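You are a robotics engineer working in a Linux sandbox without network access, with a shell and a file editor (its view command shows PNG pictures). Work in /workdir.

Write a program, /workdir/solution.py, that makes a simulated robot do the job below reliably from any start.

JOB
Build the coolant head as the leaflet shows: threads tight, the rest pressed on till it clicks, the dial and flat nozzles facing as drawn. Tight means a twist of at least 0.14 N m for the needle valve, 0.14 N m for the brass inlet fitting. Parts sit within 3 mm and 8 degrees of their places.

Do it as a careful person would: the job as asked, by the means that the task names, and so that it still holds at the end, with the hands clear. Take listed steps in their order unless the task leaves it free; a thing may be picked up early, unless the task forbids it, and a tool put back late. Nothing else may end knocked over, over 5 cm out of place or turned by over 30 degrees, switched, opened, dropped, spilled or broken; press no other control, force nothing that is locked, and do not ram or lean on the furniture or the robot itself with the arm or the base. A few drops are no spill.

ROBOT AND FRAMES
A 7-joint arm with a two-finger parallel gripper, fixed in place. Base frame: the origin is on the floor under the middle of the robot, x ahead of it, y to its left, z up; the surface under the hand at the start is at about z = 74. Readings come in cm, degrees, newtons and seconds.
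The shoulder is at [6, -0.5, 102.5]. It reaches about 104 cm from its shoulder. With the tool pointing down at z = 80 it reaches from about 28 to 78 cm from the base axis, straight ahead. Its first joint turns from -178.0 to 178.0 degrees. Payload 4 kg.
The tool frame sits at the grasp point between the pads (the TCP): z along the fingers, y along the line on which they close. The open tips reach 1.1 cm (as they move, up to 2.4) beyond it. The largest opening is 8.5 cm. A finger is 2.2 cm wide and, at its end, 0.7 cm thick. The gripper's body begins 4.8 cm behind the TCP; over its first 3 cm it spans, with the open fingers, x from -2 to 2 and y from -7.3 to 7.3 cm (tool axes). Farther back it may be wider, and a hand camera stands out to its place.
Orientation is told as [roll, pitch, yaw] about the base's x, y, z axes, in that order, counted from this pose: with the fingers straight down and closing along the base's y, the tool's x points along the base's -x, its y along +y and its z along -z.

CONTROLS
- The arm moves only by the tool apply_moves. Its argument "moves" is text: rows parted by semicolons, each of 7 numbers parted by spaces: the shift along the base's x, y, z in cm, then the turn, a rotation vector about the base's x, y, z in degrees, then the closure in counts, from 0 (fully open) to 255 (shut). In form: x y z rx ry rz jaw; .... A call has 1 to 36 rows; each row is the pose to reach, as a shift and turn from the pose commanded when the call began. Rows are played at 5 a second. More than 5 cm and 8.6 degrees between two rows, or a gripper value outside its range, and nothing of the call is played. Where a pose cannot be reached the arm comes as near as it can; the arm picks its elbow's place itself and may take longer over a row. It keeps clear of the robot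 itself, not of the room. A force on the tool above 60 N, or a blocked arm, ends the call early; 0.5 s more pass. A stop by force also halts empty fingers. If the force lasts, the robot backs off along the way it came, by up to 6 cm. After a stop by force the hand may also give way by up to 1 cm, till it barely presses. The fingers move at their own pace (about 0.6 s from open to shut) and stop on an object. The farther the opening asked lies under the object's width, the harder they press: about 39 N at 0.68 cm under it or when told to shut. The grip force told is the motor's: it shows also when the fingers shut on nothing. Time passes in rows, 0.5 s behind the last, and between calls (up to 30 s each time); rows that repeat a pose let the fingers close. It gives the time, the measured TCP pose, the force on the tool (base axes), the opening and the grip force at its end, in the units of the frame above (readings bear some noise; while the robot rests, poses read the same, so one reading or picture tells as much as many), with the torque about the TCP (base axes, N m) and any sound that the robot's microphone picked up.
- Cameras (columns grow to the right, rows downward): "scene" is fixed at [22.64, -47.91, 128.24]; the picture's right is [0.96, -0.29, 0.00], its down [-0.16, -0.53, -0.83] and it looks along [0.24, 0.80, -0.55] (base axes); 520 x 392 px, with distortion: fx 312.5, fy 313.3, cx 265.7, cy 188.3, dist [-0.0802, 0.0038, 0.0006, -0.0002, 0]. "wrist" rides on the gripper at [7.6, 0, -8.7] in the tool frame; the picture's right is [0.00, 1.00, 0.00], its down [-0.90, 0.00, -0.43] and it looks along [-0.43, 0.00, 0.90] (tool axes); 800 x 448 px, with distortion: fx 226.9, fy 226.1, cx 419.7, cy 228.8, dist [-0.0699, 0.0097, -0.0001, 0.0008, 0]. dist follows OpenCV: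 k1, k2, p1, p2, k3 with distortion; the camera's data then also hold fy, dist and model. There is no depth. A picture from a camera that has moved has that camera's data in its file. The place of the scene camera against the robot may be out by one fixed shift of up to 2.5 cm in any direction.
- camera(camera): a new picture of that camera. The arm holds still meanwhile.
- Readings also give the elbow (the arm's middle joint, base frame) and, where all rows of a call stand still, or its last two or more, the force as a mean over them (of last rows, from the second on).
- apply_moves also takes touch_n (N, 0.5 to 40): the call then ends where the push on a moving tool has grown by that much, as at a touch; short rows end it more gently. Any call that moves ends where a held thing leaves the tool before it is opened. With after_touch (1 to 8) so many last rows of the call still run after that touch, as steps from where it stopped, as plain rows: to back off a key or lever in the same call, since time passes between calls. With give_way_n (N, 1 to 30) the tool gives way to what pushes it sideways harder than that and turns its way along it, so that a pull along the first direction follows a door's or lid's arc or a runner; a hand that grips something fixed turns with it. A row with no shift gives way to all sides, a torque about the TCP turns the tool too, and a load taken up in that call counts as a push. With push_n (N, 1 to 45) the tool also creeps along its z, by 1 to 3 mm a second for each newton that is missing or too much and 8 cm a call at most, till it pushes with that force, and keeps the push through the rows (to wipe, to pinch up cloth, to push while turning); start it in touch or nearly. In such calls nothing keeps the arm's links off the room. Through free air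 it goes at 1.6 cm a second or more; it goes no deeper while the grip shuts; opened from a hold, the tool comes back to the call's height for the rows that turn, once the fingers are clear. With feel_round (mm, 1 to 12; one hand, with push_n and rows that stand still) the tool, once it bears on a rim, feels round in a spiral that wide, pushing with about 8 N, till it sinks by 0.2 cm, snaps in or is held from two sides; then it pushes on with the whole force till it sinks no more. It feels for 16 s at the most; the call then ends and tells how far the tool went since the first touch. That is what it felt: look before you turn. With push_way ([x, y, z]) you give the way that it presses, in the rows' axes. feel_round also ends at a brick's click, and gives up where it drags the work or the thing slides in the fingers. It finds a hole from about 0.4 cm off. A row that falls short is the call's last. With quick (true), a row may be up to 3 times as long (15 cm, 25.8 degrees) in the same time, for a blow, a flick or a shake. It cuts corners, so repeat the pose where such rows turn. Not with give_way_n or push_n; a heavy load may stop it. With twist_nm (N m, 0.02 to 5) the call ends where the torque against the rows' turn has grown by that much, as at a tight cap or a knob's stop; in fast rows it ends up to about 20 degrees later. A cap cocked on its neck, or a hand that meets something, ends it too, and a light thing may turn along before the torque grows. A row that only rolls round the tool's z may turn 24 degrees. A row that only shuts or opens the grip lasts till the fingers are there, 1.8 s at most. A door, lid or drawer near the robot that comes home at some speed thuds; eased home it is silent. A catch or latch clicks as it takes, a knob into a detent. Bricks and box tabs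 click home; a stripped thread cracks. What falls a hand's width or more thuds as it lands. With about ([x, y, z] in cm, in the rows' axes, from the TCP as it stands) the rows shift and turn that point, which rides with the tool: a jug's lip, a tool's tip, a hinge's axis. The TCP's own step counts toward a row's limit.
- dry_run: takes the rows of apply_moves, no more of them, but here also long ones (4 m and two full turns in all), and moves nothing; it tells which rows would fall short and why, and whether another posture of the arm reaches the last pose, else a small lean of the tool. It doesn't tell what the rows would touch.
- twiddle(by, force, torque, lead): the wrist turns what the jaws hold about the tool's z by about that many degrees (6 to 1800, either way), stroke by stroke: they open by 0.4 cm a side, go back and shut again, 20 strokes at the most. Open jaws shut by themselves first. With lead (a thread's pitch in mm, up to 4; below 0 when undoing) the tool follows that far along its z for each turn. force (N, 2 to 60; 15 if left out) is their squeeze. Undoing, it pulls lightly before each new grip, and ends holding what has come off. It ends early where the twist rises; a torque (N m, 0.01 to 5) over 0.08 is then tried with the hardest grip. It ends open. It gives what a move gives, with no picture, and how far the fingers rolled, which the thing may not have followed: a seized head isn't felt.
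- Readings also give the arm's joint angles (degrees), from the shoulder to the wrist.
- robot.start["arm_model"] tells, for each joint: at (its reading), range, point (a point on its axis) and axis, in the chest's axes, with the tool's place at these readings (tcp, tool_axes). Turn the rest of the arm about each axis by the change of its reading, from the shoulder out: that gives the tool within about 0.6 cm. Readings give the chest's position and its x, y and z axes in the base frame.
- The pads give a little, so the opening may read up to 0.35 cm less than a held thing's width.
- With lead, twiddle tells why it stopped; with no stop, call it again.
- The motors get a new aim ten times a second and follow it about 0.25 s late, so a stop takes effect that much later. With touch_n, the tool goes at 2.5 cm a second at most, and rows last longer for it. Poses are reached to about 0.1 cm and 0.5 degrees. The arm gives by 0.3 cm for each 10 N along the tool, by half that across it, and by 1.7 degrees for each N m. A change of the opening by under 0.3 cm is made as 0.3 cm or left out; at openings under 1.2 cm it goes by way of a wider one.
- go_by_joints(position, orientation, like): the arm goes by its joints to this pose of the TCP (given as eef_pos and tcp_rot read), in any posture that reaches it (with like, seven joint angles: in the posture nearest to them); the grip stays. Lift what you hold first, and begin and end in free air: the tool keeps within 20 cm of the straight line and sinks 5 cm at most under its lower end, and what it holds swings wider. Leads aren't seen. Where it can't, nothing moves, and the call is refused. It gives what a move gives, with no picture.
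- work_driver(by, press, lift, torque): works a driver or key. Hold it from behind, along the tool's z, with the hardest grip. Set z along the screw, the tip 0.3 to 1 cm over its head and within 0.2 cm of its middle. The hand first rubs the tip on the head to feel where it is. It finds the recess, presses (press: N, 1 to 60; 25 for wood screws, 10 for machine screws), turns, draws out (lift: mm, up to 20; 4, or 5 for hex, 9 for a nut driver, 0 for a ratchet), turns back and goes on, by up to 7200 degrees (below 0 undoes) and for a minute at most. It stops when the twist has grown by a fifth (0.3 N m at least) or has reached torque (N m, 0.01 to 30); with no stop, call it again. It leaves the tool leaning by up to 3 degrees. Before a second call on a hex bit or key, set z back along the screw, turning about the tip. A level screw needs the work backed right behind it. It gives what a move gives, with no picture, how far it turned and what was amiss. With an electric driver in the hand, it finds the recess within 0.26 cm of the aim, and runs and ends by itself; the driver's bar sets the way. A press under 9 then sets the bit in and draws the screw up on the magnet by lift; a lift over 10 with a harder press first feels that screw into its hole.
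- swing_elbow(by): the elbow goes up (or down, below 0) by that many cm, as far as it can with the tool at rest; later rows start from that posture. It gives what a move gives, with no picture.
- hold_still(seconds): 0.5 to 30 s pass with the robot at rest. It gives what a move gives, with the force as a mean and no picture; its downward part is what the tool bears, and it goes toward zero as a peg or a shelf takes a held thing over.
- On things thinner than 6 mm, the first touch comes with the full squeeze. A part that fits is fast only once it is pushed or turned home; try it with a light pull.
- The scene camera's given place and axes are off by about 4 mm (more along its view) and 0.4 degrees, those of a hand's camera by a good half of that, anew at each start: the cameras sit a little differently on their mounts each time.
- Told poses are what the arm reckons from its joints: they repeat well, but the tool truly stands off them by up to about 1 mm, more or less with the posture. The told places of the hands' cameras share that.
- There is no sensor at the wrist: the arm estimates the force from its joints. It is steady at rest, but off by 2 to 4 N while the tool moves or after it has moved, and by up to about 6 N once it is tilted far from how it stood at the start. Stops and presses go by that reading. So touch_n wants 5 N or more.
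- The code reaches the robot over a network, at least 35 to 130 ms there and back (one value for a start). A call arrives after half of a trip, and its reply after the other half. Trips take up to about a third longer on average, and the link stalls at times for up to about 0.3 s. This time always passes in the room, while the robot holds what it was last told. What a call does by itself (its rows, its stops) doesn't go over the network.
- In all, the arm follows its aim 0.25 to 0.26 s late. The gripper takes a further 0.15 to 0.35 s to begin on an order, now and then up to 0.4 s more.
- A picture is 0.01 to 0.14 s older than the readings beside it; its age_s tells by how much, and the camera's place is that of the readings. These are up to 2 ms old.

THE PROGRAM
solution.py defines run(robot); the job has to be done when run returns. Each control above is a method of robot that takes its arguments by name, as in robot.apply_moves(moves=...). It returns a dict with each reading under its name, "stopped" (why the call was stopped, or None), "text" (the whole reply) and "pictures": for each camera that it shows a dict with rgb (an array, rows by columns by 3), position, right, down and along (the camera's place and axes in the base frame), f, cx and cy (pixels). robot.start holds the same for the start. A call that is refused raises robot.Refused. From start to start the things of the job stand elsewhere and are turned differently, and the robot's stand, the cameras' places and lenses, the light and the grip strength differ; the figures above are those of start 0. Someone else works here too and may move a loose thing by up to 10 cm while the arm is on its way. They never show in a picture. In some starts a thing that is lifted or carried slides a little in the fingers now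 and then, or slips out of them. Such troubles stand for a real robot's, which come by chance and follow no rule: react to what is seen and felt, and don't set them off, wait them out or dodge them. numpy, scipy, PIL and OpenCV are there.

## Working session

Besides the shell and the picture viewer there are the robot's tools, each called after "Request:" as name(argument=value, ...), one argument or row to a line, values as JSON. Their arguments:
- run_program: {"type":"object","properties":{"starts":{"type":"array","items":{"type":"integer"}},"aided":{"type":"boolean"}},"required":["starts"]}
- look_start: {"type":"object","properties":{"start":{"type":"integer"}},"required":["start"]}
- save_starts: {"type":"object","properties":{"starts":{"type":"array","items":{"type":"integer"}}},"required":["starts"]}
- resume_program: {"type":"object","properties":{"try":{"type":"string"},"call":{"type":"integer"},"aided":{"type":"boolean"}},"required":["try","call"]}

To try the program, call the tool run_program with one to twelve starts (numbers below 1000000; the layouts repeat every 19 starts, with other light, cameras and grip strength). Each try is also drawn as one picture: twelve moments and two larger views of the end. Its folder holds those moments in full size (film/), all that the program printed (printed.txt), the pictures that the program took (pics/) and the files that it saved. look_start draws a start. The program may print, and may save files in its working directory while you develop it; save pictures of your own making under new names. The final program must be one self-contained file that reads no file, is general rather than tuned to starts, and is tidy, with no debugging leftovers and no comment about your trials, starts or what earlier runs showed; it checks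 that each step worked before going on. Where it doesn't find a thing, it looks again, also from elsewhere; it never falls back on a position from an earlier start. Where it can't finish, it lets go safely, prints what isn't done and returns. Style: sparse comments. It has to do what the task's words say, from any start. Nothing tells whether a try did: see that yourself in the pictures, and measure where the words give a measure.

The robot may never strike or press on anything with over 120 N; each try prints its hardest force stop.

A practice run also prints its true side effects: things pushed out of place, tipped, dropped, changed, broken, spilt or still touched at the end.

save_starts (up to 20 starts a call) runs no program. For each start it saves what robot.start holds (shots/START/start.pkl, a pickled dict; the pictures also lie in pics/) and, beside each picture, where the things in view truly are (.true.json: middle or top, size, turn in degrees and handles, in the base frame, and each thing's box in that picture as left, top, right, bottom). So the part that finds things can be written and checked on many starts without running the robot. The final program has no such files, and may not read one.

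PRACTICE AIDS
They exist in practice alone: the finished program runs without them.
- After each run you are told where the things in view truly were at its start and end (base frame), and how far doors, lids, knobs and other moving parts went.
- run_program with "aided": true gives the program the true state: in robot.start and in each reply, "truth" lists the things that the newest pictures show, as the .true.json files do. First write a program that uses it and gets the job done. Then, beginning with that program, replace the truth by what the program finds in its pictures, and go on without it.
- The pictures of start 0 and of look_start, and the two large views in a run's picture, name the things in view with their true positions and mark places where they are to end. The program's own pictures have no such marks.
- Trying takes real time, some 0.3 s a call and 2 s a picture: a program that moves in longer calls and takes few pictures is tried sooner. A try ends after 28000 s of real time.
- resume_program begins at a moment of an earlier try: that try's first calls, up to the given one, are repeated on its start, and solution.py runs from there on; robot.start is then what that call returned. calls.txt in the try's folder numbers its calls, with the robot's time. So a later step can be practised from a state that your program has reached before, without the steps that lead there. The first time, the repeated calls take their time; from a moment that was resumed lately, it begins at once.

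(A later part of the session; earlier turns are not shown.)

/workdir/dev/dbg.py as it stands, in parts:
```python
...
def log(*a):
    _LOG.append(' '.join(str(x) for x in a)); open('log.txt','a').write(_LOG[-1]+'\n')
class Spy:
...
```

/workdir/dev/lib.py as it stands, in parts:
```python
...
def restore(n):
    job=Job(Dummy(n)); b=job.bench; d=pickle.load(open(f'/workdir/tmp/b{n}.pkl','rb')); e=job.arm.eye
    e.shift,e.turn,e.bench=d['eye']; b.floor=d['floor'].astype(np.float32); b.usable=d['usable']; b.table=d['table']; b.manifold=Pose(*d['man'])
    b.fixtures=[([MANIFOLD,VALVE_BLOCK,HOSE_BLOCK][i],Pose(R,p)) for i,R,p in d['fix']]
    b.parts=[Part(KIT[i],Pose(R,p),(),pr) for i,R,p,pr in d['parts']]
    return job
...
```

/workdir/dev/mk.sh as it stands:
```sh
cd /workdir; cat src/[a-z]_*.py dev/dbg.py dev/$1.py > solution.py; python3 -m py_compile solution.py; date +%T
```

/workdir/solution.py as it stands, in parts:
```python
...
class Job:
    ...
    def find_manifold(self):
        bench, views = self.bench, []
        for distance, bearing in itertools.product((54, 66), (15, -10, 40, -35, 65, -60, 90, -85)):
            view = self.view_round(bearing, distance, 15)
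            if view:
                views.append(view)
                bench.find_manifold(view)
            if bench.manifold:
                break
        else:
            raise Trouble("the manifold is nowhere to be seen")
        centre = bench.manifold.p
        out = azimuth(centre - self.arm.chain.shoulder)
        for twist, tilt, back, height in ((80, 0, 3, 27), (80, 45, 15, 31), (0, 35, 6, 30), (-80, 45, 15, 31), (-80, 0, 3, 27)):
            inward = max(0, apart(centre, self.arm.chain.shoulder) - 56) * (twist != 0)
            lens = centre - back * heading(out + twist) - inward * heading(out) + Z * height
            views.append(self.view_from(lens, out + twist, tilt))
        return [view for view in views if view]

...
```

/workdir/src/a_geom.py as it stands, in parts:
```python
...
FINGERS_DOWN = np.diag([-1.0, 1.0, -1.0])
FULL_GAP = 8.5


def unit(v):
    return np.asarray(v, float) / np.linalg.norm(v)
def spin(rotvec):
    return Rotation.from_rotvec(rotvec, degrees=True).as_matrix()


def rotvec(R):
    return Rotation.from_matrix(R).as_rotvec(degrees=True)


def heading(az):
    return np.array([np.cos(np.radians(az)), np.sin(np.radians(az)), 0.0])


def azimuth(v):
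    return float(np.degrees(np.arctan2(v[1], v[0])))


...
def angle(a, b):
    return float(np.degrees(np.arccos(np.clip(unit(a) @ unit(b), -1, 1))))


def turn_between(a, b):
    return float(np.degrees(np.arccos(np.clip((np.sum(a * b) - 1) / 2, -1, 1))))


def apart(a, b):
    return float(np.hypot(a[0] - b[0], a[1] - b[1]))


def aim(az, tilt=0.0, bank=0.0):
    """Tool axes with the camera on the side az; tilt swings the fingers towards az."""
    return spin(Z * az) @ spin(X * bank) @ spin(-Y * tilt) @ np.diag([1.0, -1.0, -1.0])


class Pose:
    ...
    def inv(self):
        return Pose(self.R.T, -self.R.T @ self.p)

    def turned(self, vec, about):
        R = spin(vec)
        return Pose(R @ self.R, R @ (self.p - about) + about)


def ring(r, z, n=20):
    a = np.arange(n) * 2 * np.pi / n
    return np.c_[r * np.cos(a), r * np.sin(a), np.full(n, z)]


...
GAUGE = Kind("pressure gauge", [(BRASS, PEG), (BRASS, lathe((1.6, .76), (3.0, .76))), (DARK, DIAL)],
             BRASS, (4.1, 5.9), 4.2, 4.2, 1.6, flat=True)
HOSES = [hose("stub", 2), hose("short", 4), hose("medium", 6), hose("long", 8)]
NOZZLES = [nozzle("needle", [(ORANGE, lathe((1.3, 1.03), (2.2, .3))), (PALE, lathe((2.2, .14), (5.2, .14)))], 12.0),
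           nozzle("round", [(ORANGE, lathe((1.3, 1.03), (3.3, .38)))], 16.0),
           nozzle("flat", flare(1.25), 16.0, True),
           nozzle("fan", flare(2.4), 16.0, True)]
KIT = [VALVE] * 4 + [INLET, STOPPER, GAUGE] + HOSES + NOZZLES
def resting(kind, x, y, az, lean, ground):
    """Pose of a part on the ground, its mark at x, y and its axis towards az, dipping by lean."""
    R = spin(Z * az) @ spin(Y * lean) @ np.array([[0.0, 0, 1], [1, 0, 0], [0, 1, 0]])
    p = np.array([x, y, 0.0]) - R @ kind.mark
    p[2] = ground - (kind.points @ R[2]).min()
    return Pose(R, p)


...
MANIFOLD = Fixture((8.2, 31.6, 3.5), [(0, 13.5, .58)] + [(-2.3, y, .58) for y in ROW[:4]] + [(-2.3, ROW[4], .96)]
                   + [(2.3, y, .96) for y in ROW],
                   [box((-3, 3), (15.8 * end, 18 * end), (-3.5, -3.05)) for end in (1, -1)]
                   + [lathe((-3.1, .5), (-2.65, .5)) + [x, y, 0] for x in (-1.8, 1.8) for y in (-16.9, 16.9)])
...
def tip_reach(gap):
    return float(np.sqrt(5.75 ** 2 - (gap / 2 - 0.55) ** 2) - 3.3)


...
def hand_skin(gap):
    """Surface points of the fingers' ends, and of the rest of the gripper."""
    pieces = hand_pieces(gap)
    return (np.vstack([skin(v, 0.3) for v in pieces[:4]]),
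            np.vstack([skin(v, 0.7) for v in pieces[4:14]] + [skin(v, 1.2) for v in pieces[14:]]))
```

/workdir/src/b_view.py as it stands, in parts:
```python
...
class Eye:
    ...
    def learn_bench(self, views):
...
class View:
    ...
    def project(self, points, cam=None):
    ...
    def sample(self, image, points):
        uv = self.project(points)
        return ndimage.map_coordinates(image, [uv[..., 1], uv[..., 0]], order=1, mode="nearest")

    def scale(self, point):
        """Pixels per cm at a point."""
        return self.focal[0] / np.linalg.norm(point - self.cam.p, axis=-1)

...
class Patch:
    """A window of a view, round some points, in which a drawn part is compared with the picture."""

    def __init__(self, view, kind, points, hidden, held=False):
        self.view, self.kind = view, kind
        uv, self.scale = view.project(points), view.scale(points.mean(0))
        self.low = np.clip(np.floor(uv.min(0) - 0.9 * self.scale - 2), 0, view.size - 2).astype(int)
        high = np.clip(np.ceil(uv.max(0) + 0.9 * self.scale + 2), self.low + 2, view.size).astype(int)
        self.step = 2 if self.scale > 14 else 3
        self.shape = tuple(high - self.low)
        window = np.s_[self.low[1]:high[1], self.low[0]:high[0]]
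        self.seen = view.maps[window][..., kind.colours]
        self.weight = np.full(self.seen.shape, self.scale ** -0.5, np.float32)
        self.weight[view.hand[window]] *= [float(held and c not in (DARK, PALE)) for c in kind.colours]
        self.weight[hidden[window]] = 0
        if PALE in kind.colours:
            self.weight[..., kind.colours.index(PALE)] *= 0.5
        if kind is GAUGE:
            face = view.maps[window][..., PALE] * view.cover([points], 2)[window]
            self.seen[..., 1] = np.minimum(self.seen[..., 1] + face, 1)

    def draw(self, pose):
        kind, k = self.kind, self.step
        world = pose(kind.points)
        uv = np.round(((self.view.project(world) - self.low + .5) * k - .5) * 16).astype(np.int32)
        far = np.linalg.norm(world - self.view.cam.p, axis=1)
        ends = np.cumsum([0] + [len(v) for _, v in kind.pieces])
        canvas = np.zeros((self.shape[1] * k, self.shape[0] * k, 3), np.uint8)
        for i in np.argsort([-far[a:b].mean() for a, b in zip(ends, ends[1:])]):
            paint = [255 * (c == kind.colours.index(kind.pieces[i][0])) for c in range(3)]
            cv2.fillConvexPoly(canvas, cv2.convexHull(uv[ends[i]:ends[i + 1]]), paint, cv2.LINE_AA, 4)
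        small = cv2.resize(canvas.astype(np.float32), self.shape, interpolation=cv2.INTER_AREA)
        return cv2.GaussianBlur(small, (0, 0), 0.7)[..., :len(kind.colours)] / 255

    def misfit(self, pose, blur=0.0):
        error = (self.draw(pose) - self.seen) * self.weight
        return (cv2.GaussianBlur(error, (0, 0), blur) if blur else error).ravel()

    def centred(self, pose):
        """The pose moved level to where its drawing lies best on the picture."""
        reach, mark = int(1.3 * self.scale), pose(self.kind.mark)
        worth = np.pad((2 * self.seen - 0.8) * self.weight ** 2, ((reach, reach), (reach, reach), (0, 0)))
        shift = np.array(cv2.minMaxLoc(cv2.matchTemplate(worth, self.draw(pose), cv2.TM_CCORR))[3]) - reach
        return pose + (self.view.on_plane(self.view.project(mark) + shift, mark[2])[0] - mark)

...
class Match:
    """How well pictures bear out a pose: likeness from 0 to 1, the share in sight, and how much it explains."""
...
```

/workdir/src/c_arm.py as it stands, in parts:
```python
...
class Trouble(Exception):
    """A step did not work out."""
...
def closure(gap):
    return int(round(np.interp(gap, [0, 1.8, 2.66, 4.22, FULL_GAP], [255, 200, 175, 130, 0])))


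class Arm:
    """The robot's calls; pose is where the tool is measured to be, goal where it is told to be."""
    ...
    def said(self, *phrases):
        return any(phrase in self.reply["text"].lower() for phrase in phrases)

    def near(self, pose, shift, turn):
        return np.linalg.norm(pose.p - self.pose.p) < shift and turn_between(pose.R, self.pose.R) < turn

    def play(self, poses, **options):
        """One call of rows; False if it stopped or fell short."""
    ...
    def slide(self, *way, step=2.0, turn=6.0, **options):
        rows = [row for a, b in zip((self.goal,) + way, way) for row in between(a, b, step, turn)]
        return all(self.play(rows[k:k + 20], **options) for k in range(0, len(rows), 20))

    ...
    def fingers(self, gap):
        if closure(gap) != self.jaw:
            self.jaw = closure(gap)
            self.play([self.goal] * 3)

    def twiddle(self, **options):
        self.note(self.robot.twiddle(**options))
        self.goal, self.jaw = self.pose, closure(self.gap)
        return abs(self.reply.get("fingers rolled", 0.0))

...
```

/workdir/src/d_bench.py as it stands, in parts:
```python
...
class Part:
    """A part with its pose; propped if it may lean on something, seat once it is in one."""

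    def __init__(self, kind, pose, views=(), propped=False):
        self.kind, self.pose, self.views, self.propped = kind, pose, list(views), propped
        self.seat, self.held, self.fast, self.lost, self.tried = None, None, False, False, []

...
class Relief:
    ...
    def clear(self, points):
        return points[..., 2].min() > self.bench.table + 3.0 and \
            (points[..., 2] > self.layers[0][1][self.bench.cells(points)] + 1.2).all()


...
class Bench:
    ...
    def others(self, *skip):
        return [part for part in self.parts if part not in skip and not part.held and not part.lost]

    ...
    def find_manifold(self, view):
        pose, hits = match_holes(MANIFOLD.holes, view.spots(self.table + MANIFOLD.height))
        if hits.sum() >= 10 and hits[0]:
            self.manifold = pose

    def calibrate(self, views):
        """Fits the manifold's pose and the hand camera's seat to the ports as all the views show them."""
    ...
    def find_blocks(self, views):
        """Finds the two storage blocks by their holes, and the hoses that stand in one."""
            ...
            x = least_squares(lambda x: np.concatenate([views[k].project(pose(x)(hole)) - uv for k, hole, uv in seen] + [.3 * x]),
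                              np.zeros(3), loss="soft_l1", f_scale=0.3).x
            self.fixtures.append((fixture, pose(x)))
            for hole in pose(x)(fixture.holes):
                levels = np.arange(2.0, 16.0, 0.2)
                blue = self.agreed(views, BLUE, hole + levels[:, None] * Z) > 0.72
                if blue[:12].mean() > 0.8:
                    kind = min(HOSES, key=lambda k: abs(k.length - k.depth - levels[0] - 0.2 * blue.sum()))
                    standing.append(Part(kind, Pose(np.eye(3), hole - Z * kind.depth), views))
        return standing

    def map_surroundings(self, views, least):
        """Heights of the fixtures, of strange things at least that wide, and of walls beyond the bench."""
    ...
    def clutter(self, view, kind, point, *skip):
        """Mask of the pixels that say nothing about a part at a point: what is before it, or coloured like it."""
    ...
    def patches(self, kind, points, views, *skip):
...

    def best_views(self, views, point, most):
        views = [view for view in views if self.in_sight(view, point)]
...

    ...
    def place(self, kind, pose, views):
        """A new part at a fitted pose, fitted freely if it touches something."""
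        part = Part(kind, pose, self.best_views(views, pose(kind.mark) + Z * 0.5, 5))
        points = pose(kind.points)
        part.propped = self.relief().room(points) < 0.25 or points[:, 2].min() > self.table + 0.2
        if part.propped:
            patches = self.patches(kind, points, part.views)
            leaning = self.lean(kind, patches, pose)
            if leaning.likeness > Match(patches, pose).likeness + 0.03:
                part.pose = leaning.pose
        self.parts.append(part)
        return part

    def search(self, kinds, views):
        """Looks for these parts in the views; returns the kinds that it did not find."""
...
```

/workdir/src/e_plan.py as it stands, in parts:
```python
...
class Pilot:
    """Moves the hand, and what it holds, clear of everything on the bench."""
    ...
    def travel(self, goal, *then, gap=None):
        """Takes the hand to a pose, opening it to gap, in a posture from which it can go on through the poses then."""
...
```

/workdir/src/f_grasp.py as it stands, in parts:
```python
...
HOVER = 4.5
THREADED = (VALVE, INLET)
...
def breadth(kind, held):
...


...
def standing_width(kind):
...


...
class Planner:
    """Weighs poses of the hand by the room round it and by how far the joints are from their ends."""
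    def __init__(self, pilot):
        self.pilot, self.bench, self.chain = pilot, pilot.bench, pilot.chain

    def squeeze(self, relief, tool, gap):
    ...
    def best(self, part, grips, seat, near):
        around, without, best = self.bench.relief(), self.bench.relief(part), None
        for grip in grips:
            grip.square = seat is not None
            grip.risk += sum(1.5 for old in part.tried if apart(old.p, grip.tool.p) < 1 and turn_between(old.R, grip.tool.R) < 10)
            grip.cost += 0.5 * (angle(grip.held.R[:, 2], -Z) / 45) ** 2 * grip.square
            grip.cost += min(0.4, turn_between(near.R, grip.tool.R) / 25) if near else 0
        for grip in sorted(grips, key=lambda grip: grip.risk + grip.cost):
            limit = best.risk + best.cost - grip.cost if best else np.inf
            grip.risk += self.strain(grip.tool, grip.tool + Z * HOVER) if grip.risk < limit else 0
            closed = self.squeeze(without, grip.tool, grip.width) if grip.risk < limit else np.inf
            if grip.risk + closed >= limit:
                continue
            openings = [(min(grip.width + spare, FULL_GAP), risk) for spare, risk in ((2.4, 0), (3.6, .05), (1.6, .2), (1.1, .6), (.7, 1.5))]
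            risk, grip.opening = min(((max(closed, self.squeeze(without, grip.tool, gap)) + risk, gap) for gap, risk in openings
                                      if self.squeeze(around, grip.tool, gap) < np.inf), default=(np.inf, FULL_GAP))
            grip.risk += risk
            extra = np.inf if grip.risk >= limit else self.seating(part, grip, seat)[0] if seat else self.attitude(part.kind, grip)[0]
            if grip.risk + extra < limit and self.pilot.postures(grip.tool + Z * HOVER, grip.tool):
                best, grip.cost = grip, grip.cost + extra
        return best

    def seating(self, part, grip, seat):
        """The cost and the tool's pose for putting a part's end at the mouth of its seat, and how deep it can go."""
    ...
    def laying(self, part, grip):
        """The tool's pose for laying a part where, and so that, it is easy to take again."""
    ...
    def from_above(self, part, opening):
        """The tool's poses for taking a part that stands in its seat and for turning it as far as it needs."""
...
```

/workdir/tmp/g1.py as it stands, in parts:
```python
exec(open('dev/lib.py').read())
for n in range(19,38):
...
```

```bash
cd /workdir && python3 - <<'EOF'
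import re
def sub(f,a,b,n=1):
    s=open(f).read(); assert s.count(a)>=1,(f,a); open(f,'w').write(s.replace(a,b) if n==0 else s.replace(a,b,n))
sub('src/d_bench.py','self.seat, self.held, self.fast, self.lost, self.tried = None, None, False, False, []','self.seat, self.held, self.fast, self.lost = None, None, False, False')
sub('src/d_bench.py','''    def __init__(self, kind, pose, views=(), propped=False):
        self.kind, self.pose, self.views, self.propped = kind, pose, list(views), propped''','''    def __init__(self, kind, pose, propped=False):
        self.kind, self.pose, self.propped = kind, pose, propped''')
sub('src/d_bench.py','Pose(np.eye(3), hole - Z * kind.depth), views))','Pose(np.eye(3), hole - Z * kind.depth)))')
sub('src/d_bench.py','''        part = Part(kind, pose, self.best_views(views, pose(kind.mark) + Z * 0.5, 5))
        points = pose(kind.points)
''','''        part, points = Part(kind, pose), pose(kind.points)
''')
sub('src/d_bench.py','patches = self.patches(kind, points, part.views)','patches = self.patches(kind, points, self.best_views(views, pose(kind.mark) + Z * 0.5, 5))')
sub('dev/lib.py','Part(KIT[i],Pose(R,p),(),pr)','Part(KIT[i],Pose(R,p),pr)')
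sub('src/f_grasp.py','part.tried','self.tried',0)
sub('src/f_grasp.py','self.pilot, self.bench, self.chain = pilot, pilot.bench, pilot.chain','self.pilot, self.bench, self.chain, self.tried = pilot, pilot.bench, pilot.chain, []')
sub('src/b_view.py','''    def __init__(self, view, kind, points, hidden, held=False):
        self.view, self.kind = view, kind''','''    def __init__(self, view, kind, points, hidden, held=False, ground=0.0):
        self.view, self.kind, self.ground = view, kind, ground''')
sub('src/b_view.py','''        world = pose(kind.points)
''','''        world = np.maximum(pose(kind.points), [-np.inf, -np.inf, self.ground])
''')
sub('src/a_geom.py','''FULL_GAP = 8.5
''','''FULL_GAP = 8.5
LENS = np.array([7.6, 0.0, -8.7])
BENCH_TOP = 74.0
''')
EOF
cat > src/g_scout.py <<'EOF'


# ---------------------------------------------------------------- looking about

class Scout:
    """Takes pictures and keeps the map of the bench true to them."""

    def __init__(self, pilot):
        self.pilot, self.arm, self.bench = pilot, pilot.arm, pilot.bench

    def view_from(self, lens, az, tilt):
        """A picture with the camera at a place or somewhat above it, or None if the arm cannot get there."""
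        R = aim(az, tilt)
        for rise in (0, 9):
            try:
                self.pilot.travel(Pose(R, lens - R @ LENS + Z * rise), gap=FULL_GAP)
                return self.arm.look()
            except Trouble:
                continue
        return None

    def view_round(self, bearing, distance, tilt):
        lens = self.bench.shoulder * [1, 1, 0] + distance * heading(bearing) + Z * (self.bench.table + 38)
        return self.view_from(lens, bearing, tilt)

    def views_of(self, centre, twists=(80, 0, -80), tilts=(0,)):
        """Pictures of a place from several sides."""
        out, views = azimuth(centre - self.bench.shoulder), []
        for twist in twists:
            inward = max(0, apart(centre, self.bench.shoulder) - (56 if twist else 66))
            for tilt, back, height in [(35, 6, 33.5)] if not twist else [(t, 3 + t * .27, 30.5 + t * .09) for t in tilts][::np.sign(twist)]:
                lens = (centre - back * heading(out + twist) - inward * heading(out)) * [1, 1, 0] + Z * (self.bench.table + height)
                views.append(self.view_from(lens, out + twist, tilt))
        return [view for view in views if view]

    def overview(self, shift=0.0):
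        middle = azimuth(self.bench.manifold([0, -10, 0]) - self.bench.shoulder) + shift
        places = [(middle + turn, 47, 10) for turn in (-39, -13, 13, 39)] + [(middle + turn, 69, 25) for turn in (39, 13, -13, -39)]
        return [view for view in (self.view_round(*place) for place in places) if view]

    def survey(self):
        """Finds the manifold, then everything else."""
        bench, views = self.bench, []
        for distance, bearing in itertools.product((54, 66), (15, -10, 40, -35, 65, -60, 90, -85)):
            view = self.view_round(bearing, distance, 15)
            if view:
                views.append(view)
                bench.find_manifold(view)
            if bench.manifold:
                break
        else:
            raise Trouble("the manifold is nowhere to be seen")
        views += self.views_of(bench.manifold.p, tilts=(0, 45)) + self.overview()
        bench.calibrate(views)
        self.arm.eye.learn_bench(views)
        if self.take_stock(views):
            self.take_stock(views + self.overview(13))

    def take_stock(self, views):
        """Maps the bench and the loose parts afresh; returns the kinds that are missing."""
        bench, wanted = self.bench, list(KIT)
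        bench.parts = [part for part in bench.parts if part.seat]
        for part in bench.parts + bench.find_blocks(views):
            if part.kind in wanted:
                wanted.remove(part.kind)
                bench.parts += [part] * (not part.seat)
        bench.map_surroundings(views, 6.5)
        missing = bench.search(wanted, views)
        bench.map_surroundings(views, 1.5)
        return missing

    def find_again(self, kind, shift):
        """Looks for a part round where it was last, then all over the bench."""
        bench, views = self.bench, []
        for part in [part for part in bench.parts if part.lost and part.kind is kind][:1]:
            bench.parts.remove(part)
            views = self.views_of(part.middle)
            if not bench.search([kind], views):
                return
        views += self.views_of(bench.manifold.p) + self.overview(shift)
        self.take_stock(views)
        if not any(part.kind is kind and not part.seat for part in bench.parts):
            raise Trouble(f"the {kind.name} is nowhere to be seen")

    def patch(self, part, view, pose):
        points = pose(part.kind.points)
        hidden = self.bench.clutter(view, part.kind, points.mean(0), part)
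        ground = 0.0 if part.lying or part.held else self.bench.ground(pose.p)
        return Patch(view, part.kind, np.vstack([points + d for d in ring(0.6, 0.0, 4)]), hidden, bool(part.held), ground)

    def refit(self, part):
        """Corrects a part's place and heading from a close picture."""
        kind, view = part.kind, self.arm.look()
        patch = self.patch(part, view, part.pose)
        starts = [part.pose, patch.centred(part.pose)]
        starts += [patch.centred(part.pose.turned(Z * by, part.pose(kind.mark))) for by in (-25, 25) if part.lying]
        start = min(starts, key=lambda pose: np.square(patch.misfit(pose, 1.0)).sum())
        match = fit([patch], lambda x: start.turned(Z * x[2], start(kind.mark)) + [x[0], x[1], 0], np.zeros(3),
                    [.04, .04, 1], [2, 2, 40 if part.lying or kind.flat else 1])
        if match.likeness < 0.7:
            part.lost, part.seat = True, None
            raise Trouble(f"the {kind.name} is not where it was")
        part.pose = match.pose
        if kind is GAUGE and part.lying:
            self.face_up(part, view)

    def face_up(self, gauge, view):
        """Turns the gauge's model so that its y is on the side of the dial, which is brighter than the back."""
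        if gauge.pose.R[2, 1] < 0:
            gauge.pose = gauge.pose * Pose(spin(Z * 180), np.zeros(3))
        face = np.vstack([ring(r, 1.1) for r in (.5, .9, 1.3)])[:, [0, 2, 1]] + 5.0 * Z
        if np.median(view.sample(view.rgb.mean(-1), gauge.pose(face))) < 1.1 * self.arm.eye.bench[2]:
            gauge.pose = gauge.pose * Pose(spin(Z * 180), np.zeros(3))

    def in_hand(self, part):
        """How a held part sits in the fingers, by a picture of it."""
        tool, held, pads = self.arm.pose, part.held, Z * (tip_reach(self.arm.gap) - 1.1)
        patch = self.patch(part, self.arm.look(), tool * held)
        match = fit([patch], lambda x: tool * (held.turned(Y * x[2], pads) + [x[0], 0, x[1]]), np.zeros(3), [.04, .04, 1], [.4, .4, 5])
        moved = match.likeness > max(0.75, Match([patch], tool * held).likeness + 0.06)
        return tool.inv() * match.pose if moved else held
EOF
cat > src/h_hand.py <<'EOF'


# ---------------------------------------------------------------- handling parts

TIGHT = 0.3
LEAD = 1.5


class Hand:
    """Takes parts, lays them down, puts them in their seats and makes them fast."""

    def __init__(self, scout, planner):
        self.scout, self.planner, self.pilot = scout, planner, scout.pilot
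        self.arm, self.bench = scout.arm, scout.bench
        self.part = self.grip = None

    def lower(self, tool, slack=0.3):
        """Goes down to a pose, stopping at a touch; True if it got near enough."""
        self.arm.slide(tool, step=0.5, touch_n=8)
        return self.arm.pose.p[2] - tool.p[2] < slack and apart(self.arm.pose.p, tool.p) < 0.4

    def rise(self, height=HOVER):
        self.arm.slide(self.arm.goal + Z * height, step=1.2)

    def hover(self, part, tool, opening, *then):
        """Brings the hand over a pose, as wide open as there is room for, and looks at the part from there."""
        above, relief = tool + Z * HOVER, self.bench.relief()
        gap = next((gap for gap in (7.5, 5.5) if gap > opening and self.planner.squeeze(relief, above, gap) < 0.6), opening)
        self.pilot.travel(above, tool, *then, gap=gap)
        self.scout.refit(part)

    def holding(self):
        """Raises if the part has left the fingers."""
        if self.arm.gap < min(0.5, self.grip.width / 2):
            part = self.let_go(3.0)
            part.lost = True
            raise Trouble(f"the {part.kind.name} slipped out")

    def let_go(self, gap):
        part, self.part = self.part, None
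        part.pose, part.held, part.propped = self.arm.pose * part.held, None, False
        self.arm.fingers(min(gap, FULL_GAP))
        return part

    def take(self, part, seat, grip):
        arm, name = self.arm, part.kind.name
        for _ in range(3):
            seen_from = grip.tool
            self.planner.tried.append(seen_from)
            self.hover(part, grip.tool, grip.opening)
            self.planner.tried.pop()
            grip = self.planner.grip(part, seat, seen_from)
            if not grip:
                raise Trouble(f"the {name} cannot be gripped")
            if apart(grip.tool.p, seen_from.p) < 3 and turn_between(grip.tool.R, seen_from.R) < 30:
                break
        self.planner.tried.append(grip.tool)
        if arm.near(grip.tool + Z * HOVER, 1.0, 6):
            arm.fingers(grip.opening)
            arm.slide(grip.tool + Z * HOVER)
        else:
            self.pilot.travel(grip.tool + Z * HOVER, grip.tool, gap=grip.opening)
        if not self.lower(grip.tool):
            raise Trouble(f"the fingers met something by the {name}")
        arm.fingers(0)
        if arm.gap < 0.5 or arm.gap > grip.width + 1.0:
            arm.fingers(grip.opening)
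            raise Trouble(f"the fingers missed the {name}")
        miss = arm.pose.inv() * grip.tool
        part.held = grip.held = Pose(spin(Y * rotvec(miss.R)[1]), miss.p * [1, 0, 1]) * grip.held
        self.part, self.grip = part, grip
        self.rise()
        self.holding()
        grip.square &= -0.4 < arm.gap - grip.width < 0.25
        self.planner.tried.pop()

    def lay_down(self):
        arm, kind = self.arm, self.part.kind
        self.holding()
        tool = self.planner.laying(self.part, self.grip)
        self.planner.tried.append(tool)
        self.pilot.travel(tool + Z * HOVER, tool)
        self.holding()
        arm.slide(tool + Z * 1.5, step=0.5, touch_n=8) and arm.slide(tool, step=0.25, touch_n=6)
        part = self.let_go(arm.gap + 1.6)
        part.pose = resting(kind, *part.pose(kind.mark)[:2], azimuth(part.pose.R[:, 2]), kind.lean, self.bench.table)
        self.rise()
        self.planner.tried.pop()

    def push(self, force):
        self.arm.play([self.arm.goal] * 10, push_n=force, feel_round=5, push_way=[0, 0, -1])

    def over_seat(self, seat):
        """Brings the held part's end just over the mouth of its seat; returns how deep it can go from there."""
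        arm, part, grip = self.arm, self.part, self.grip
        for look in (True, False):
            _, tool, depth = self.planner.seating(part, grip, seat)
            if not tool:
                raise Trouble(f"the {part.kind.name} cannot be put in as it is held")
            self.pilot.travel(tool + Z * 2.5, tool - Z * depth)
            self.holding()
            held = self.scout.in_hand(part) if look else grip.held
            if held is grip.held:
                break
            part.held = grip.held = held
        if not arm.slide(tool + Z * 0.6, step=0.5, touch_n=8):
            raise Trouble(f"the {part.kind.name} met something over its seat")
        arm.slide(arm.goal + (seat.p + Z * 0.4 - (arm.pose * part.held).p))
        return depth

    def insert(self, seat):
        arm, part, kind = self.arm, self.part, self.part.kind
        depth = self.over_seat(seat)

        def sunk():
            self.holding()
            return seat.p[2] - (arm.pose * part.held).p[2]

        arm.clicked = False
        arm.slide(arm.goal - Z * (0.4 + depth), step=0.2, touch_n=6)
        if depth == kind.depth and kind not in (*THREADED, GAUGE):
            part.fast = self.press_home(24 if kind in NOZZLES else 32, sunk, depth)
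        elif sunk() < 0.45:
            self.push(10)
        if not part.fast and (kind in NOZZLES or sunk() < 0.45):
            raise Trouble(f"the {kind.name} did not go into its seat")
        pose = Pose(spin(Z * azimuth((arm.pose * part.held).R[:, 0])), seat.p - Z * (depth if part.fast else sunk()))
        self.let_go(breadth(kind, part.held) + 1.2)
        part.pose, part.seat = pose, seat
        self.rise()

    def press_home(self, force, sunk, depth):
        """Presses till the part clicks; without a click it has to be deep enough and to stand a light pull."""
        arm = self.arm
        for force in (force, force + 10):
            if not arm.clicked:
                self.push(force)
        if arm.clicked or sunk() < depth - 0.3:
            return arm.clicked
        start = arm.goal
        resists = not arm.slide(start + Z * 0.8, step=0.1, touch_n=6)
        arm.slide(start, step=0.2, touch_n=20)
        return resists

    def fasten(self, part):
        """Takes a part that stands loose in its seat from above, and screws or presses it home."""
        arm, kind, seat = self.arm, part.kind, part.seat
        opening = standing_width(kind) + 1.6
        way = self.planner.from_above(part, opening)
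        self.hover(part, way[0], opening, *way[1:])
        if apart(part.pose.p, seat.p) > 0.8:
            part.lost, part.seat = True, None
            raise Trouble(f"the {kind.name} has left its seat")
        part.pose = Pose(part.pose.R, np.r_[seat.p[:2], part.pose.p[2]])
        way = self.planner.from_above(part, opening)
        self.pilot.travel(way[0] + Z * HOVER, *way, gap=opening)
        if not self.lower(way[0]):
            raise Trouble(f"the fingers met something by the {kind.name}")
        start, loose = arm.pose.p[2], seat.p[2] - part.pose.p[2]
        if kind in THREADED:
            part.fast = self.tighten()
        else:
            arm.clicked = False
            arm.fingers(0)
            if arm.gap > 0.5 and arm.slide(*way[1:], turn=5):
                part.fast = self.press_home(32, lambda: loose + start - arm.pose.p[2], kind.depth)
                part.pose = Pose(seat.R, part.pose.p)
        arm.fingers(opening)
        self.rise()
        if not part.fast:
            raise Trouble(f"the {kind.name} did not go home")
        part.pose = seat - Z * kind.depth

    def tighten(self):
        arm = self.arm
        for _ in range(3):
            arm.twiddle(by=1800, force=15, torque=TIGHT, lead=LEAD)
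            if arm.stopped:
                break
        return arm.said("rose to the torque", "turns too hard")

    def back_off(self):
        """Gets the hand off the work after something has gone wrong."""
        if not self.part and self.arm.jaw == closure(0):
            self.arm.fingers(min(self.arm.gap + 1.5, FULL_GAP))
        if not self.bench.relief().clear(self.arm.pose(hand_skin(round(self.arm.gap, 1))[0]) - Z * 3 * bool(self.part)):
            self.rise()
EOF
cat > src/z_job.py <<'EOF'


# ---------------------------------------------------------------- the job

class Job:
    def __init__(self, robot):
        self.arm = Arm(robot)
        self.bench = Bench(self.arm.chain.shoulder, BENCH_TOP)
        self.pilot = Pilot(self.arm, self.bench)
        self.scout, self.planner = Scout(self.pilot), Planner(self.pilot)
        self.hand = Hand(self.scout, self.planner)
        self.steps = []

    def lay_out_steps(self):
        """The leaflet's order, with the mouth of each part's seat."""
        ports = [self.bench.manifold * Pose(spin(Z * 90), hole) for hole in MANIFOLD.holes]
        spigots = [port + Z * (kind.length - kind.depth) for port, kind in zip(ports[6:10], HOSES)]
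        self.steps = list(zip(KIT, [*ports[1:5], ports[0], ports[5], ports[10], *ports[6:10], *spigots]))

    def loose(self, *kinds):
        return [part for part in self.bench.others() if part.kind in kinds and not part.seat]

    def undone(self):
        fitted = [part.kind for part in self.bench.parts if part.fast]
        return [kind.name for k, kind in enumerate(KIT) if KIT[:k + 1].count(kind) > fitted.count(kind)]

    def move_aside(self, part, grip):
        self.hand.take(part, None, grip)
        self.hand.lay_down()

    def shut_in_later(self, part):
        """A grip for moving a part now, if the parts fitted before it would make it harder to take."""
        step, parts = KIT.index(part.kind), self.bench.parts
        if not any(apart(seat.p, part.middle) < 15 for _, seat in self.steps[:step]):
            return None
        self.bench.parts = [Part(kind, seat - Z * kind.depth) for kind, seat in self.steps[:step]] + self.loose(*KIT[step:])
        later = self.planner.grip(part, self.steps[step][1])
        self.bench.parts = parts
        now = self.planner.grip(part, None) if not later or later.risk > 2 else None
        return now if now and (not later or now.risk < later.risk - 0.5) else None

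    def make_room(self, part):
        """Moves a neighbour away from a part that is hemmed in; False if there is none to move."""
        points = part.pose(part.kind.points)[::5]
        gaps = {other: np.linalg.norm(other.pose(other.kind.points)[::5, None, :2] - points[:, :2], axis=-1).min()
                for other in self.loose(*KIT) if other is not part and other.lying}
        for other in sorted(gaps, key=gaps.get):
            grip = self.planner.grip(other, None) if gaps[other] < 4 else None
            if grip and grip.risk < 3:
                self.move_aside(other, grip)
                return True
        return False

    def advance(self, kind, seat, troubles):
        """Does the next thing that a step needs."""
        hand = self.hand
        seated = [part for part in self.bench.parts if part.seat is seat]
        if hand.part:
            hand.lay_down()
        elif seated:
            hand.fasten(seated[0])
        elif not self.loose(kind) or any(part.lost and part.kind is kind for part in self.bench.parts):
            self.scout.find_again(kind, (0, 13, -13, 35, -35)[troubles % 5])
        else:
            grips = {part: self.planner.grip(part, seat) for part in self.loose(kind)}
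            part, grip = min(grips.items(), key=lambda item: item[1].risk + (not item[1].square) if item[1] else np.inf)
            if (not grip or grip.risk > 3) and self.make_room(part):
                return
            if not grip:
                part.lost = True
                raise Trouble(f"the {kind.name} cannot be gripped")
            hand.take(part, seat, grip)
            if hand.grip.square:
                hand.insert(seat)

    def attempt(self, action, *args):
        """Runs an action; if it goes wrong, says so, gets clear and returns False."""
        try:
            action(*args)
            return True
        except (Trouble, self.arm.robot.Refused) as trouble:
            print(f"trying again: {trouble}")
            self.hand.back_off()
            return False

    def build(self):
        self.scout.survey()
        self.lay_out_steps()
        for part in self.loose(*KIT):
            grip = None if self.hand.part else self.shut_in_later(part)
            if grip:
                self.attempt(self.move_aside, part, grip)
        for kind, seat in self.steps:
            troubles = 0
            for _ in range(30):
                troubles += not self.attempt(self.advance, kind, seat, troubles)
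                if troubles > 8 or any(part.fast and part.seat is seat for part in self.bench.parts):
                    break
            if not any(part.fast and part.seat is seat for part in self.bench.parts):
                raise Trouble(f"the {kind.name} could not be fitted")

    def withdraw(self):
        if self.hand.part:
            self.attempt(self.hand.lay_down)
        if self.bench.manifold and not self.hand.part:
            self.scout.view_round(azimuth(self.bench.manifold.p - self.bench.shoulder) - 30, 47, 10)


def run(robot):
    job = Job(robot)
    try:
        job.build()
    except Trouble as trouble:
        print(f"giving up: {trouble}")
    job.withdraw()
    undone = job.undone()
    print("not done: " + ", ".join(undone) if undone else "the coolant head is built")
EOF
cat > dev/j1.py <<'EOF'
import traceback as _tb
def _name(a):
    return a.kind.name if isinstance(a,Part) else a.name if isinstance(a,Kind) else 'G(r%.1f c%.1f t%.0f w%.1f o%.1f sq%d)'%(a.risk,a.cost,angle(a.tool.R[:,2],-Z),a.width,a.opening,a.square) if isinstance(a,Grip) else ''
def _wrap(cls,name):
    f=getattr(cls,name)
    def g(self,*a,**k):
        log('>',name,*[_name(x) for x in a],'cpu %.0f'%_time.process_time())
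        try: return f(self,*a,**k)
        except Trouble as e:
            log('!!',name,e); raise
    setattr(cls,name,g)
for _c,_ns in ((Hand,'take lay_down insert fasten back_off'),(Scout,'survey take_stock find_again'),(Job,'move_aside make_room')):
    for _n in _ns.split(): _wrap(_c,_n)
_fit=fit; _last=[]
def fit(*a,**k):
    m=_fit(*a,**k); _last[:]=[m,a[0]]; return m
_N=[0]
def _ov(view,kind,pose,size=240):
    uv=view.project(pose(kind.points)); c=(uv.min(0)+uv.max(0))/2; h=(uv.max(0)-uv.min(0)).max()/2+1.5*view.scale(pose.p); k=size/2/h
    im=cv2.warpAffine(np.ascontiguousarray(view.rgb),np.array([[k,0,size/2-k*c[0]],[0,k,size/2-k*c[1]]]),(size,size),flags=cv2.INTER_CUBIC)
    for _,v in kind.pieces: cv2.polylines(im,[cv2.convexHull(np.round(((view.project(pose(v))-c)*k+size/2)*16).astype(np.int32))],True,(0,255,0),1,cv2.LINE_AA,4)
    return im
_OV=[]
def _keep(view,kind,pose,text):
    im=_ov(view,kind,pose); cv2.putText(im,'%d %s'%(len(_OV),text),(2,12),0,.42,(255,0,255),1); _OV.append(im)
    o=np.zeros(((len(_OV)+7)//8*240,1920,3),np.uint8)
    for k,i in enumerate(_OV): o[k//8*240:k//8*240+240,k%8*240:k%8*240+240]=i
    cv2.imwrite('fits.jpg',o[...,::-1])
_refit=Scout.refit
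def _r(self,part):
    old=part.pose
    try: _refit(self,part)
    finally:
        m=_last[0]; k=part.kind
        log('  = refit',len(_OV),k.name,'like %.2f sight %.2f'%(m.likeness,m.sight),'mid',m.pose(k.middle),'moved',m.pose(k.mark)-old(k.mark),'turn %.1f'%turn_between(old.R,m.pose.R),'propped'*part.propped)
        _keep(_last[1][0].view,k,m.pose,'%.2f'%m.likeness)
Scout.refit=_r
_ih=Scout.in_hand
def _i(self,part):
    old=self.arm.pose*part.held; h=_ih(self,part); m=_last[0]
    log('  = inhand',len(_OV),part.kind.name,'like %.2f -> %.2f'%(Match(_last[1],old).likeness,m.likeness),'end moved',m.pose.p-old.p,'turn %.1f'%turn_between(old.R,m.pose.R),'USED'*(h is not part.held))
    _keep(_last[1][0].view,part.kind,old,'hand %.2f'%m.likeness)
    return h
Scout.in_hand=_i
_ts=Scout.take_stock
def _t(self,views):
    r=_ts(self,views); log('  = stock',len(views),'missing',[k.name for k in r],'table %.2f'%self.bench.table,*['\n      %s %s %s'%(p.kind.name,p.middle,'propped'*p.propped) for p in self.bench.parts]); return r
Scout.take_stock=_t
_push=Hand.push
def _p(self,force):
    a=self.arm.pose.p; _push(self,force); log('  = push',force,'went',self.arm.pose.p-a,'click',self.arm.clicked)
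Hand.push=_p
_run=run
def run(robot):
    try: _run(Spy(robot))
    except Exception: log(_tb.format_exc()); print(_tb.format_exc()[-600:])
EOF
sh dev/mk.sh j1; sed -i 's/^LENS = .*$//' /dev/null; python3 -c "
exec(open('dev/lib.py').read()); j=restore(19); j.lay_out_steps(); print([ (p.kind.name, j.shut_in_later(p) is not None) for p in j.loose(*KIT)])"
```

```text
17:58:01
[('medium hose', False), ('long hose', False), ('short hose', False), ('stub hose', False), ('needle valve', False), ('needle valve', False), ('needle valve', False), ('needle valve', False), ('pressure gauge', False), ('inlet fitting', False), ('stopper', False), ('round nozzle', False), ('flat nozzle', False), ('needle nozzle', False), ('fan nozzle', False)]sed: couldn't edit /dev/null: not a regular file
```

Request:
run_program(
  starts=[19],
)

```text
start 19: the program ran to its end; ended at 53 s after 31 calls; force stops 0; side effects: none; picture: runs/018_start19/film.png
truly, at the start (base frame, cm): needle valve middle [46.4, 34.4, 75.1], turned -153.0 degrees; needle valve middle [49.1, 22.6, 75.1], turned -143.0 degrees; needle valve middle [67.4, 28.3, 75.1], turned -86.0 degrees; needle valve middle [67.1, 20.2, 75.1], turned 118.0 degrees; brass inlet fitting middle [69.7, 36.9, 75.2], turned -151.0 degrees; black stopper middle [65.8, 13.6, 75.0], turned 24.0 degrees; pressure gauge middle [43.0, 16.0, 75.1], turned 87.0 degrees; stub coolant hose middle [53.4, -13.3, 75.0], turned -111.0 degrees; short coolant hose middle [68.3, -1.5, 79.6], turned -90.0 degrees; medium coolant hose middle [68.4, -15.9, 81.1], turned -90.0 degrees; long coolant hose middle [68.4, -6.3, 82.5], turned -90.0 degrees; needle nozzle middle [62.0, -25.0, 74.7], turned 77.0 degrees;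 round nozzle middle [45.1, 1.6, 74.9], turned -97.0 degrees; flat nozzle middle [42.3, -8.6, 74.8], turned -61.0 degrees; fan nozzle middle [68.9, -23.3, 74.8], turned -7.0 degrees
truly, at the end (base frame, cm): needle valve middle [46.4, 34.4, 75.1], turned -153.0 degrees; needle valve middle [49.1, 22.6, 75.1], turned -143.0 degrees; needle valve middle [67.4, 28.3, 75.1], turned -86.0 degrees; needle valve middle [67.1, 20.2, 75.1], turned 118.0 degrees; brass inlet fitting middle [69.7, 36.9, 75.2], turned -151.0 degrees; black stopper middle [65.8, 13.6, 75.0], turned 24.0 degrees; pressure gauge middle [43.0, 16.0, 75.1], turned 87.0 degrees; stub coolant hose middle [53.4, -13.3, 75.0], turned -111.0 degrees; short coolant hose middle [68.3, -1.5, 79.6], turned -90.0 degrees; medium coolant hose middle [68.4, -15.9, 81.1], turned -90.0 degrees; long coolant hose middle [68.4, -6.3, 82.5], turned -90.0 degrees; needle nozzle middle [62.0, -25.0, 74.7], turned 77.0 degrees; round nozzle middle [45.1, 1.6, 74.9], turned -97.0 degrees; flat nozzle middle [42.3, -8.6, 74.8], turned -61.0 degrees; fan nozzle middle [68.9, -23.3, 74.8], turned -7.0 degrees; hose block middle [68.4, -6.3, 75.2], turned -90.0 degrees
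^^^^
  File "solution.py", line 1291, in survey
    if self.take_stock(views):
       ~~~~~~~~~~~~~~~^^^^^^^
  File "solution.py", line 1732, in _t
    r=_ts(self,views); log('  = stock',len(views),'missing',[k.name for k in r],'table %.2f'%self.bench.table,*['\n      %s %s %s'%(p.kind.name,p.middle,'propped'*p.propped) for p in self.bench.parts]); return r
                                                                                                                                                         ~~~~~~~~~^~~~~~~~~~
TypeError: can't multiply sequence by non-int of type 'numpy.bool'
```

```bash
cd /workdir && sed -i "s/'propped'\*p.propped/'propped'*bool(p.propped)/; s/'propped'\*part.propped/'propped'*bool(part.propped)/" dev/j1.py && sh dev/mk.sh j1; cut -c1-200 runs/018_start19/log.txt | head -40
```

```text
17:59:35
> survey cpu 0
   #1 go_by dq 0 t 7.1 p 53.26 12.65 101.58 q 16 16 1 95 0 54 1 F 0.7 0.7 0.1 gap 8.53
   #2 camera
   #3 go_by dq 0 t 12.5 p 58.42 9.69 95.75 q 9 34 -2 76 1 70 90 F 0.6 -0.1 2.0 gap 8.53
   #4 camera
   #5 go_by dq 0 t 14.9 p 59.14 5.98 96.98 q -22 48 -14 66 -31 87 119 F -0.2 2.1 -1.4 gap 8.53
   #6 camera
   #7 go_by dq 1 t 21.6 p 49.53 17.38 99.99 q 29 5 8 122 -4 18 5 F 0.6 0.5 0.3 gap 8.53
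   #8 apply 2r [0 0 -4 0 0 0 0]  t 22.6 p 49.58 17.39 96.04 q 26 10 5 126 -9 9 9 F 0.5 -0.5 0.1 gap 8.53
   #9 camera
   #10 apply 2r [0.03 -0.01 2.03 -0.04 -0.12 0.27 0]  t 23.6 p 49.53 17.36 98.09 q 28 7 7 124 -6 14 7 F 1.5 1.1 -0.7 gap 8.53
   #11 go_by dq 1 t 30.5 p 48.68 32.27 99.01 q 66 46 15 65 30 89 -117 F 3.2 -0.3 0.4 gap 8.53
   #12 apply 1r [0 0 -2 0 0 0 0]  t 31.3 p 48.73 32.27 97.07 q 66 47 15 66 30 87 -118 F 2.0 0.7 2.2 gap 8.53
   #13 camera
   #14 go_by dq 0 t 33.7 p 50.68 29.12 95.81 q 33 34 0 75 0 71 -91 F -0.9 0.6 -1.2 gap 8.53
   #15 camera
   #16 go_by dq 4 t 39.1 p 42.33 -19.01 102.14 q -23 8 6 103 -2 59 1 F 1.9 1.1 -0.4 gap 8.53
   #17 camera
   #18 go_by dq 0 t 41.0 p 47.02 -1.11 102.1 q -2 9 -1 103 0 59 0 F 0.4 -0.6 0.8 gap 8.53
   #19 camera
   #20 go_by dq 1 t 42.9 p 43.39 17.0 102.13 q 23 9 -2 103 0 59 0 F 0.5 -0.2 -0.1 gap 8.53
   #21 camera
   #22 go_by dq 2 t 44.8 p 32.13 31.66 102.08 q 48 9 -3 102 1 59 -1 F 0.5 -0.1 -0.7 gap 8.53
   #23 camera
   #24 go_by dq 0 t 46.9 p 47.95 50.72 100.82 q 50 33 -1 74 1 48 0 F -0.5 -0.3 -0.5 gap 8.53
   #25 camera
   #26 go_by dq 0 t 48.9 p 65.92 27.14 100.94 q 24 32 -1 74 0 48 0 F -0.5 0.8 -1.3 gap 8.53
   #27 camera
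   #28 go_by dq 0 t 51.0 p 71.74 -1.89 100.9 q -2 32 0 74 0 48 0 F 1.1 2.2 0.2 gap 8.53
   #29 camera
   #30 go_by dq 0 t 53.2 p 64.3 -30.47 100.9 q -28 32 0 74 0 49 0 F 1.6 1.2 0.6 gap 8.53
   #31 camera
> take_stock  cpu 6
Traceback (most recent call last):
  File "solution.py", line 1740, in run
    try: _run(Spy(robot))
         ~~~~^^^^^^^^^^^^
  File "solution.py", line 1655, in run
    job.build()
    ~~~~~~~~~^^
```

Request:
run_program(
  starts=[19],
)

```text
start 19: the program ran to its end; ended at 1509 s after 522 calls; force stops 0; side effects: none; picture: runs/019_start19/film.png
truly, at the start (base frame, cm): needle valve middle [46.4, 34.4, 75.1], turned -153.0 degrees; needle valve middle [49.1, 22.6, 75.1], turned -143.0 degrees; needle valve middle [67.4, 28.3, 75.1], turned -86.0 degrees; needle valve middle [67.1, 20.2, 75.1], turned 118.0 degrees; brass inlet fitting middle [69.7, 36.9, 75.2], turned -151.0 degrees; black stopper middle [65.8, 13.6, 75.0], turned 24.0 degrees; pressure gauge middle [43.0, 16.0, 75.1], turned 87.0 degrees; stub coolant hose middle [53.4, -13.3, 75.0], turned -111.0 degrees; short coolant hose middle [68.3, -1.5, 79.6], turned -90.0 degrees; medium coolant hose middle [68.4, -15.9, 81.1], turned -90.0 degrees; long coolant hose middle [68.4, -6.3, 82.5], turned -90.0 degrees; needle nozzle middle [62.0, -25.0, 74.7], turned 77.0 degrees; round nozzle middle [45.1, 1.6, 74.9], turned -97.0 degrees; flat nozzle middle [42.3, -8.6, 74.8], turned -61.0 degrees; fan nozzle middle [68.9, -23.3, 74.8], turned -7.0 degrees
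truly, at the end (base frame, cm): needle valve middle [54.2, 28.1, 78.3], turned -127.0 degrees; needle valve middle [54.2, 17.3, 78.3], turned -139.0 degrees; needle valve middle [54.2, 11.9, 78.3], turned -78.0 degrees; needle valve middle [54.2, 22.7, 78.3], turned -134.0 degrees; brass inlet fitting middle [56.5, 33.5, 78.8], turned 150.0 degrees; black stopper middle [54.2, 6.5, 77.4], turned 147.0 degrees; pressure gauge middle [38.7, 35.5, 75.6], turned 120.0 degrees; stub coolant hose middle [53.4, -13.3, 75.0], turned -111.0 degrees; short coolant hose middle [68.3, -1.5, 79.6], turned -90.0 degrees; medium coolant hose middle [68.4, -15.9, 81.1], turned -90.0 degrees; long coolant hose middle [68.4, -6.3, 82.5], turned -90.0 degrees; needle nozzle middle [62.0, -25.0, 74.7], turned 77.0 degrees; round nozzle middle [45.1, 1.6, 74.9], turned -97.0 degrees; flat nozzle middle [42.3, -8.6, 74.8], turned -61.0 degrees; fan nozzle middle [68.9, -23.3, 74.8], turned -7.0 degrees; hose block middle [68.4, -6.3, 75.2], turned -90.0 degrees
trying again: the hand was stopped on its way
trying again: the needle valve slipped out
trying again: the hand was stopped on its way
trying again: the needle valve slipped out
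trying again: there is no clear way for the hand
trying again: the pressure gauge has left its seat
giving up: the pressure gauge could not be fitted
not done: pressure gauge, stub hose, short hose, medium hose, long hose, needle nozzle, round nozzle, flat nozzle, fan nozzle
```

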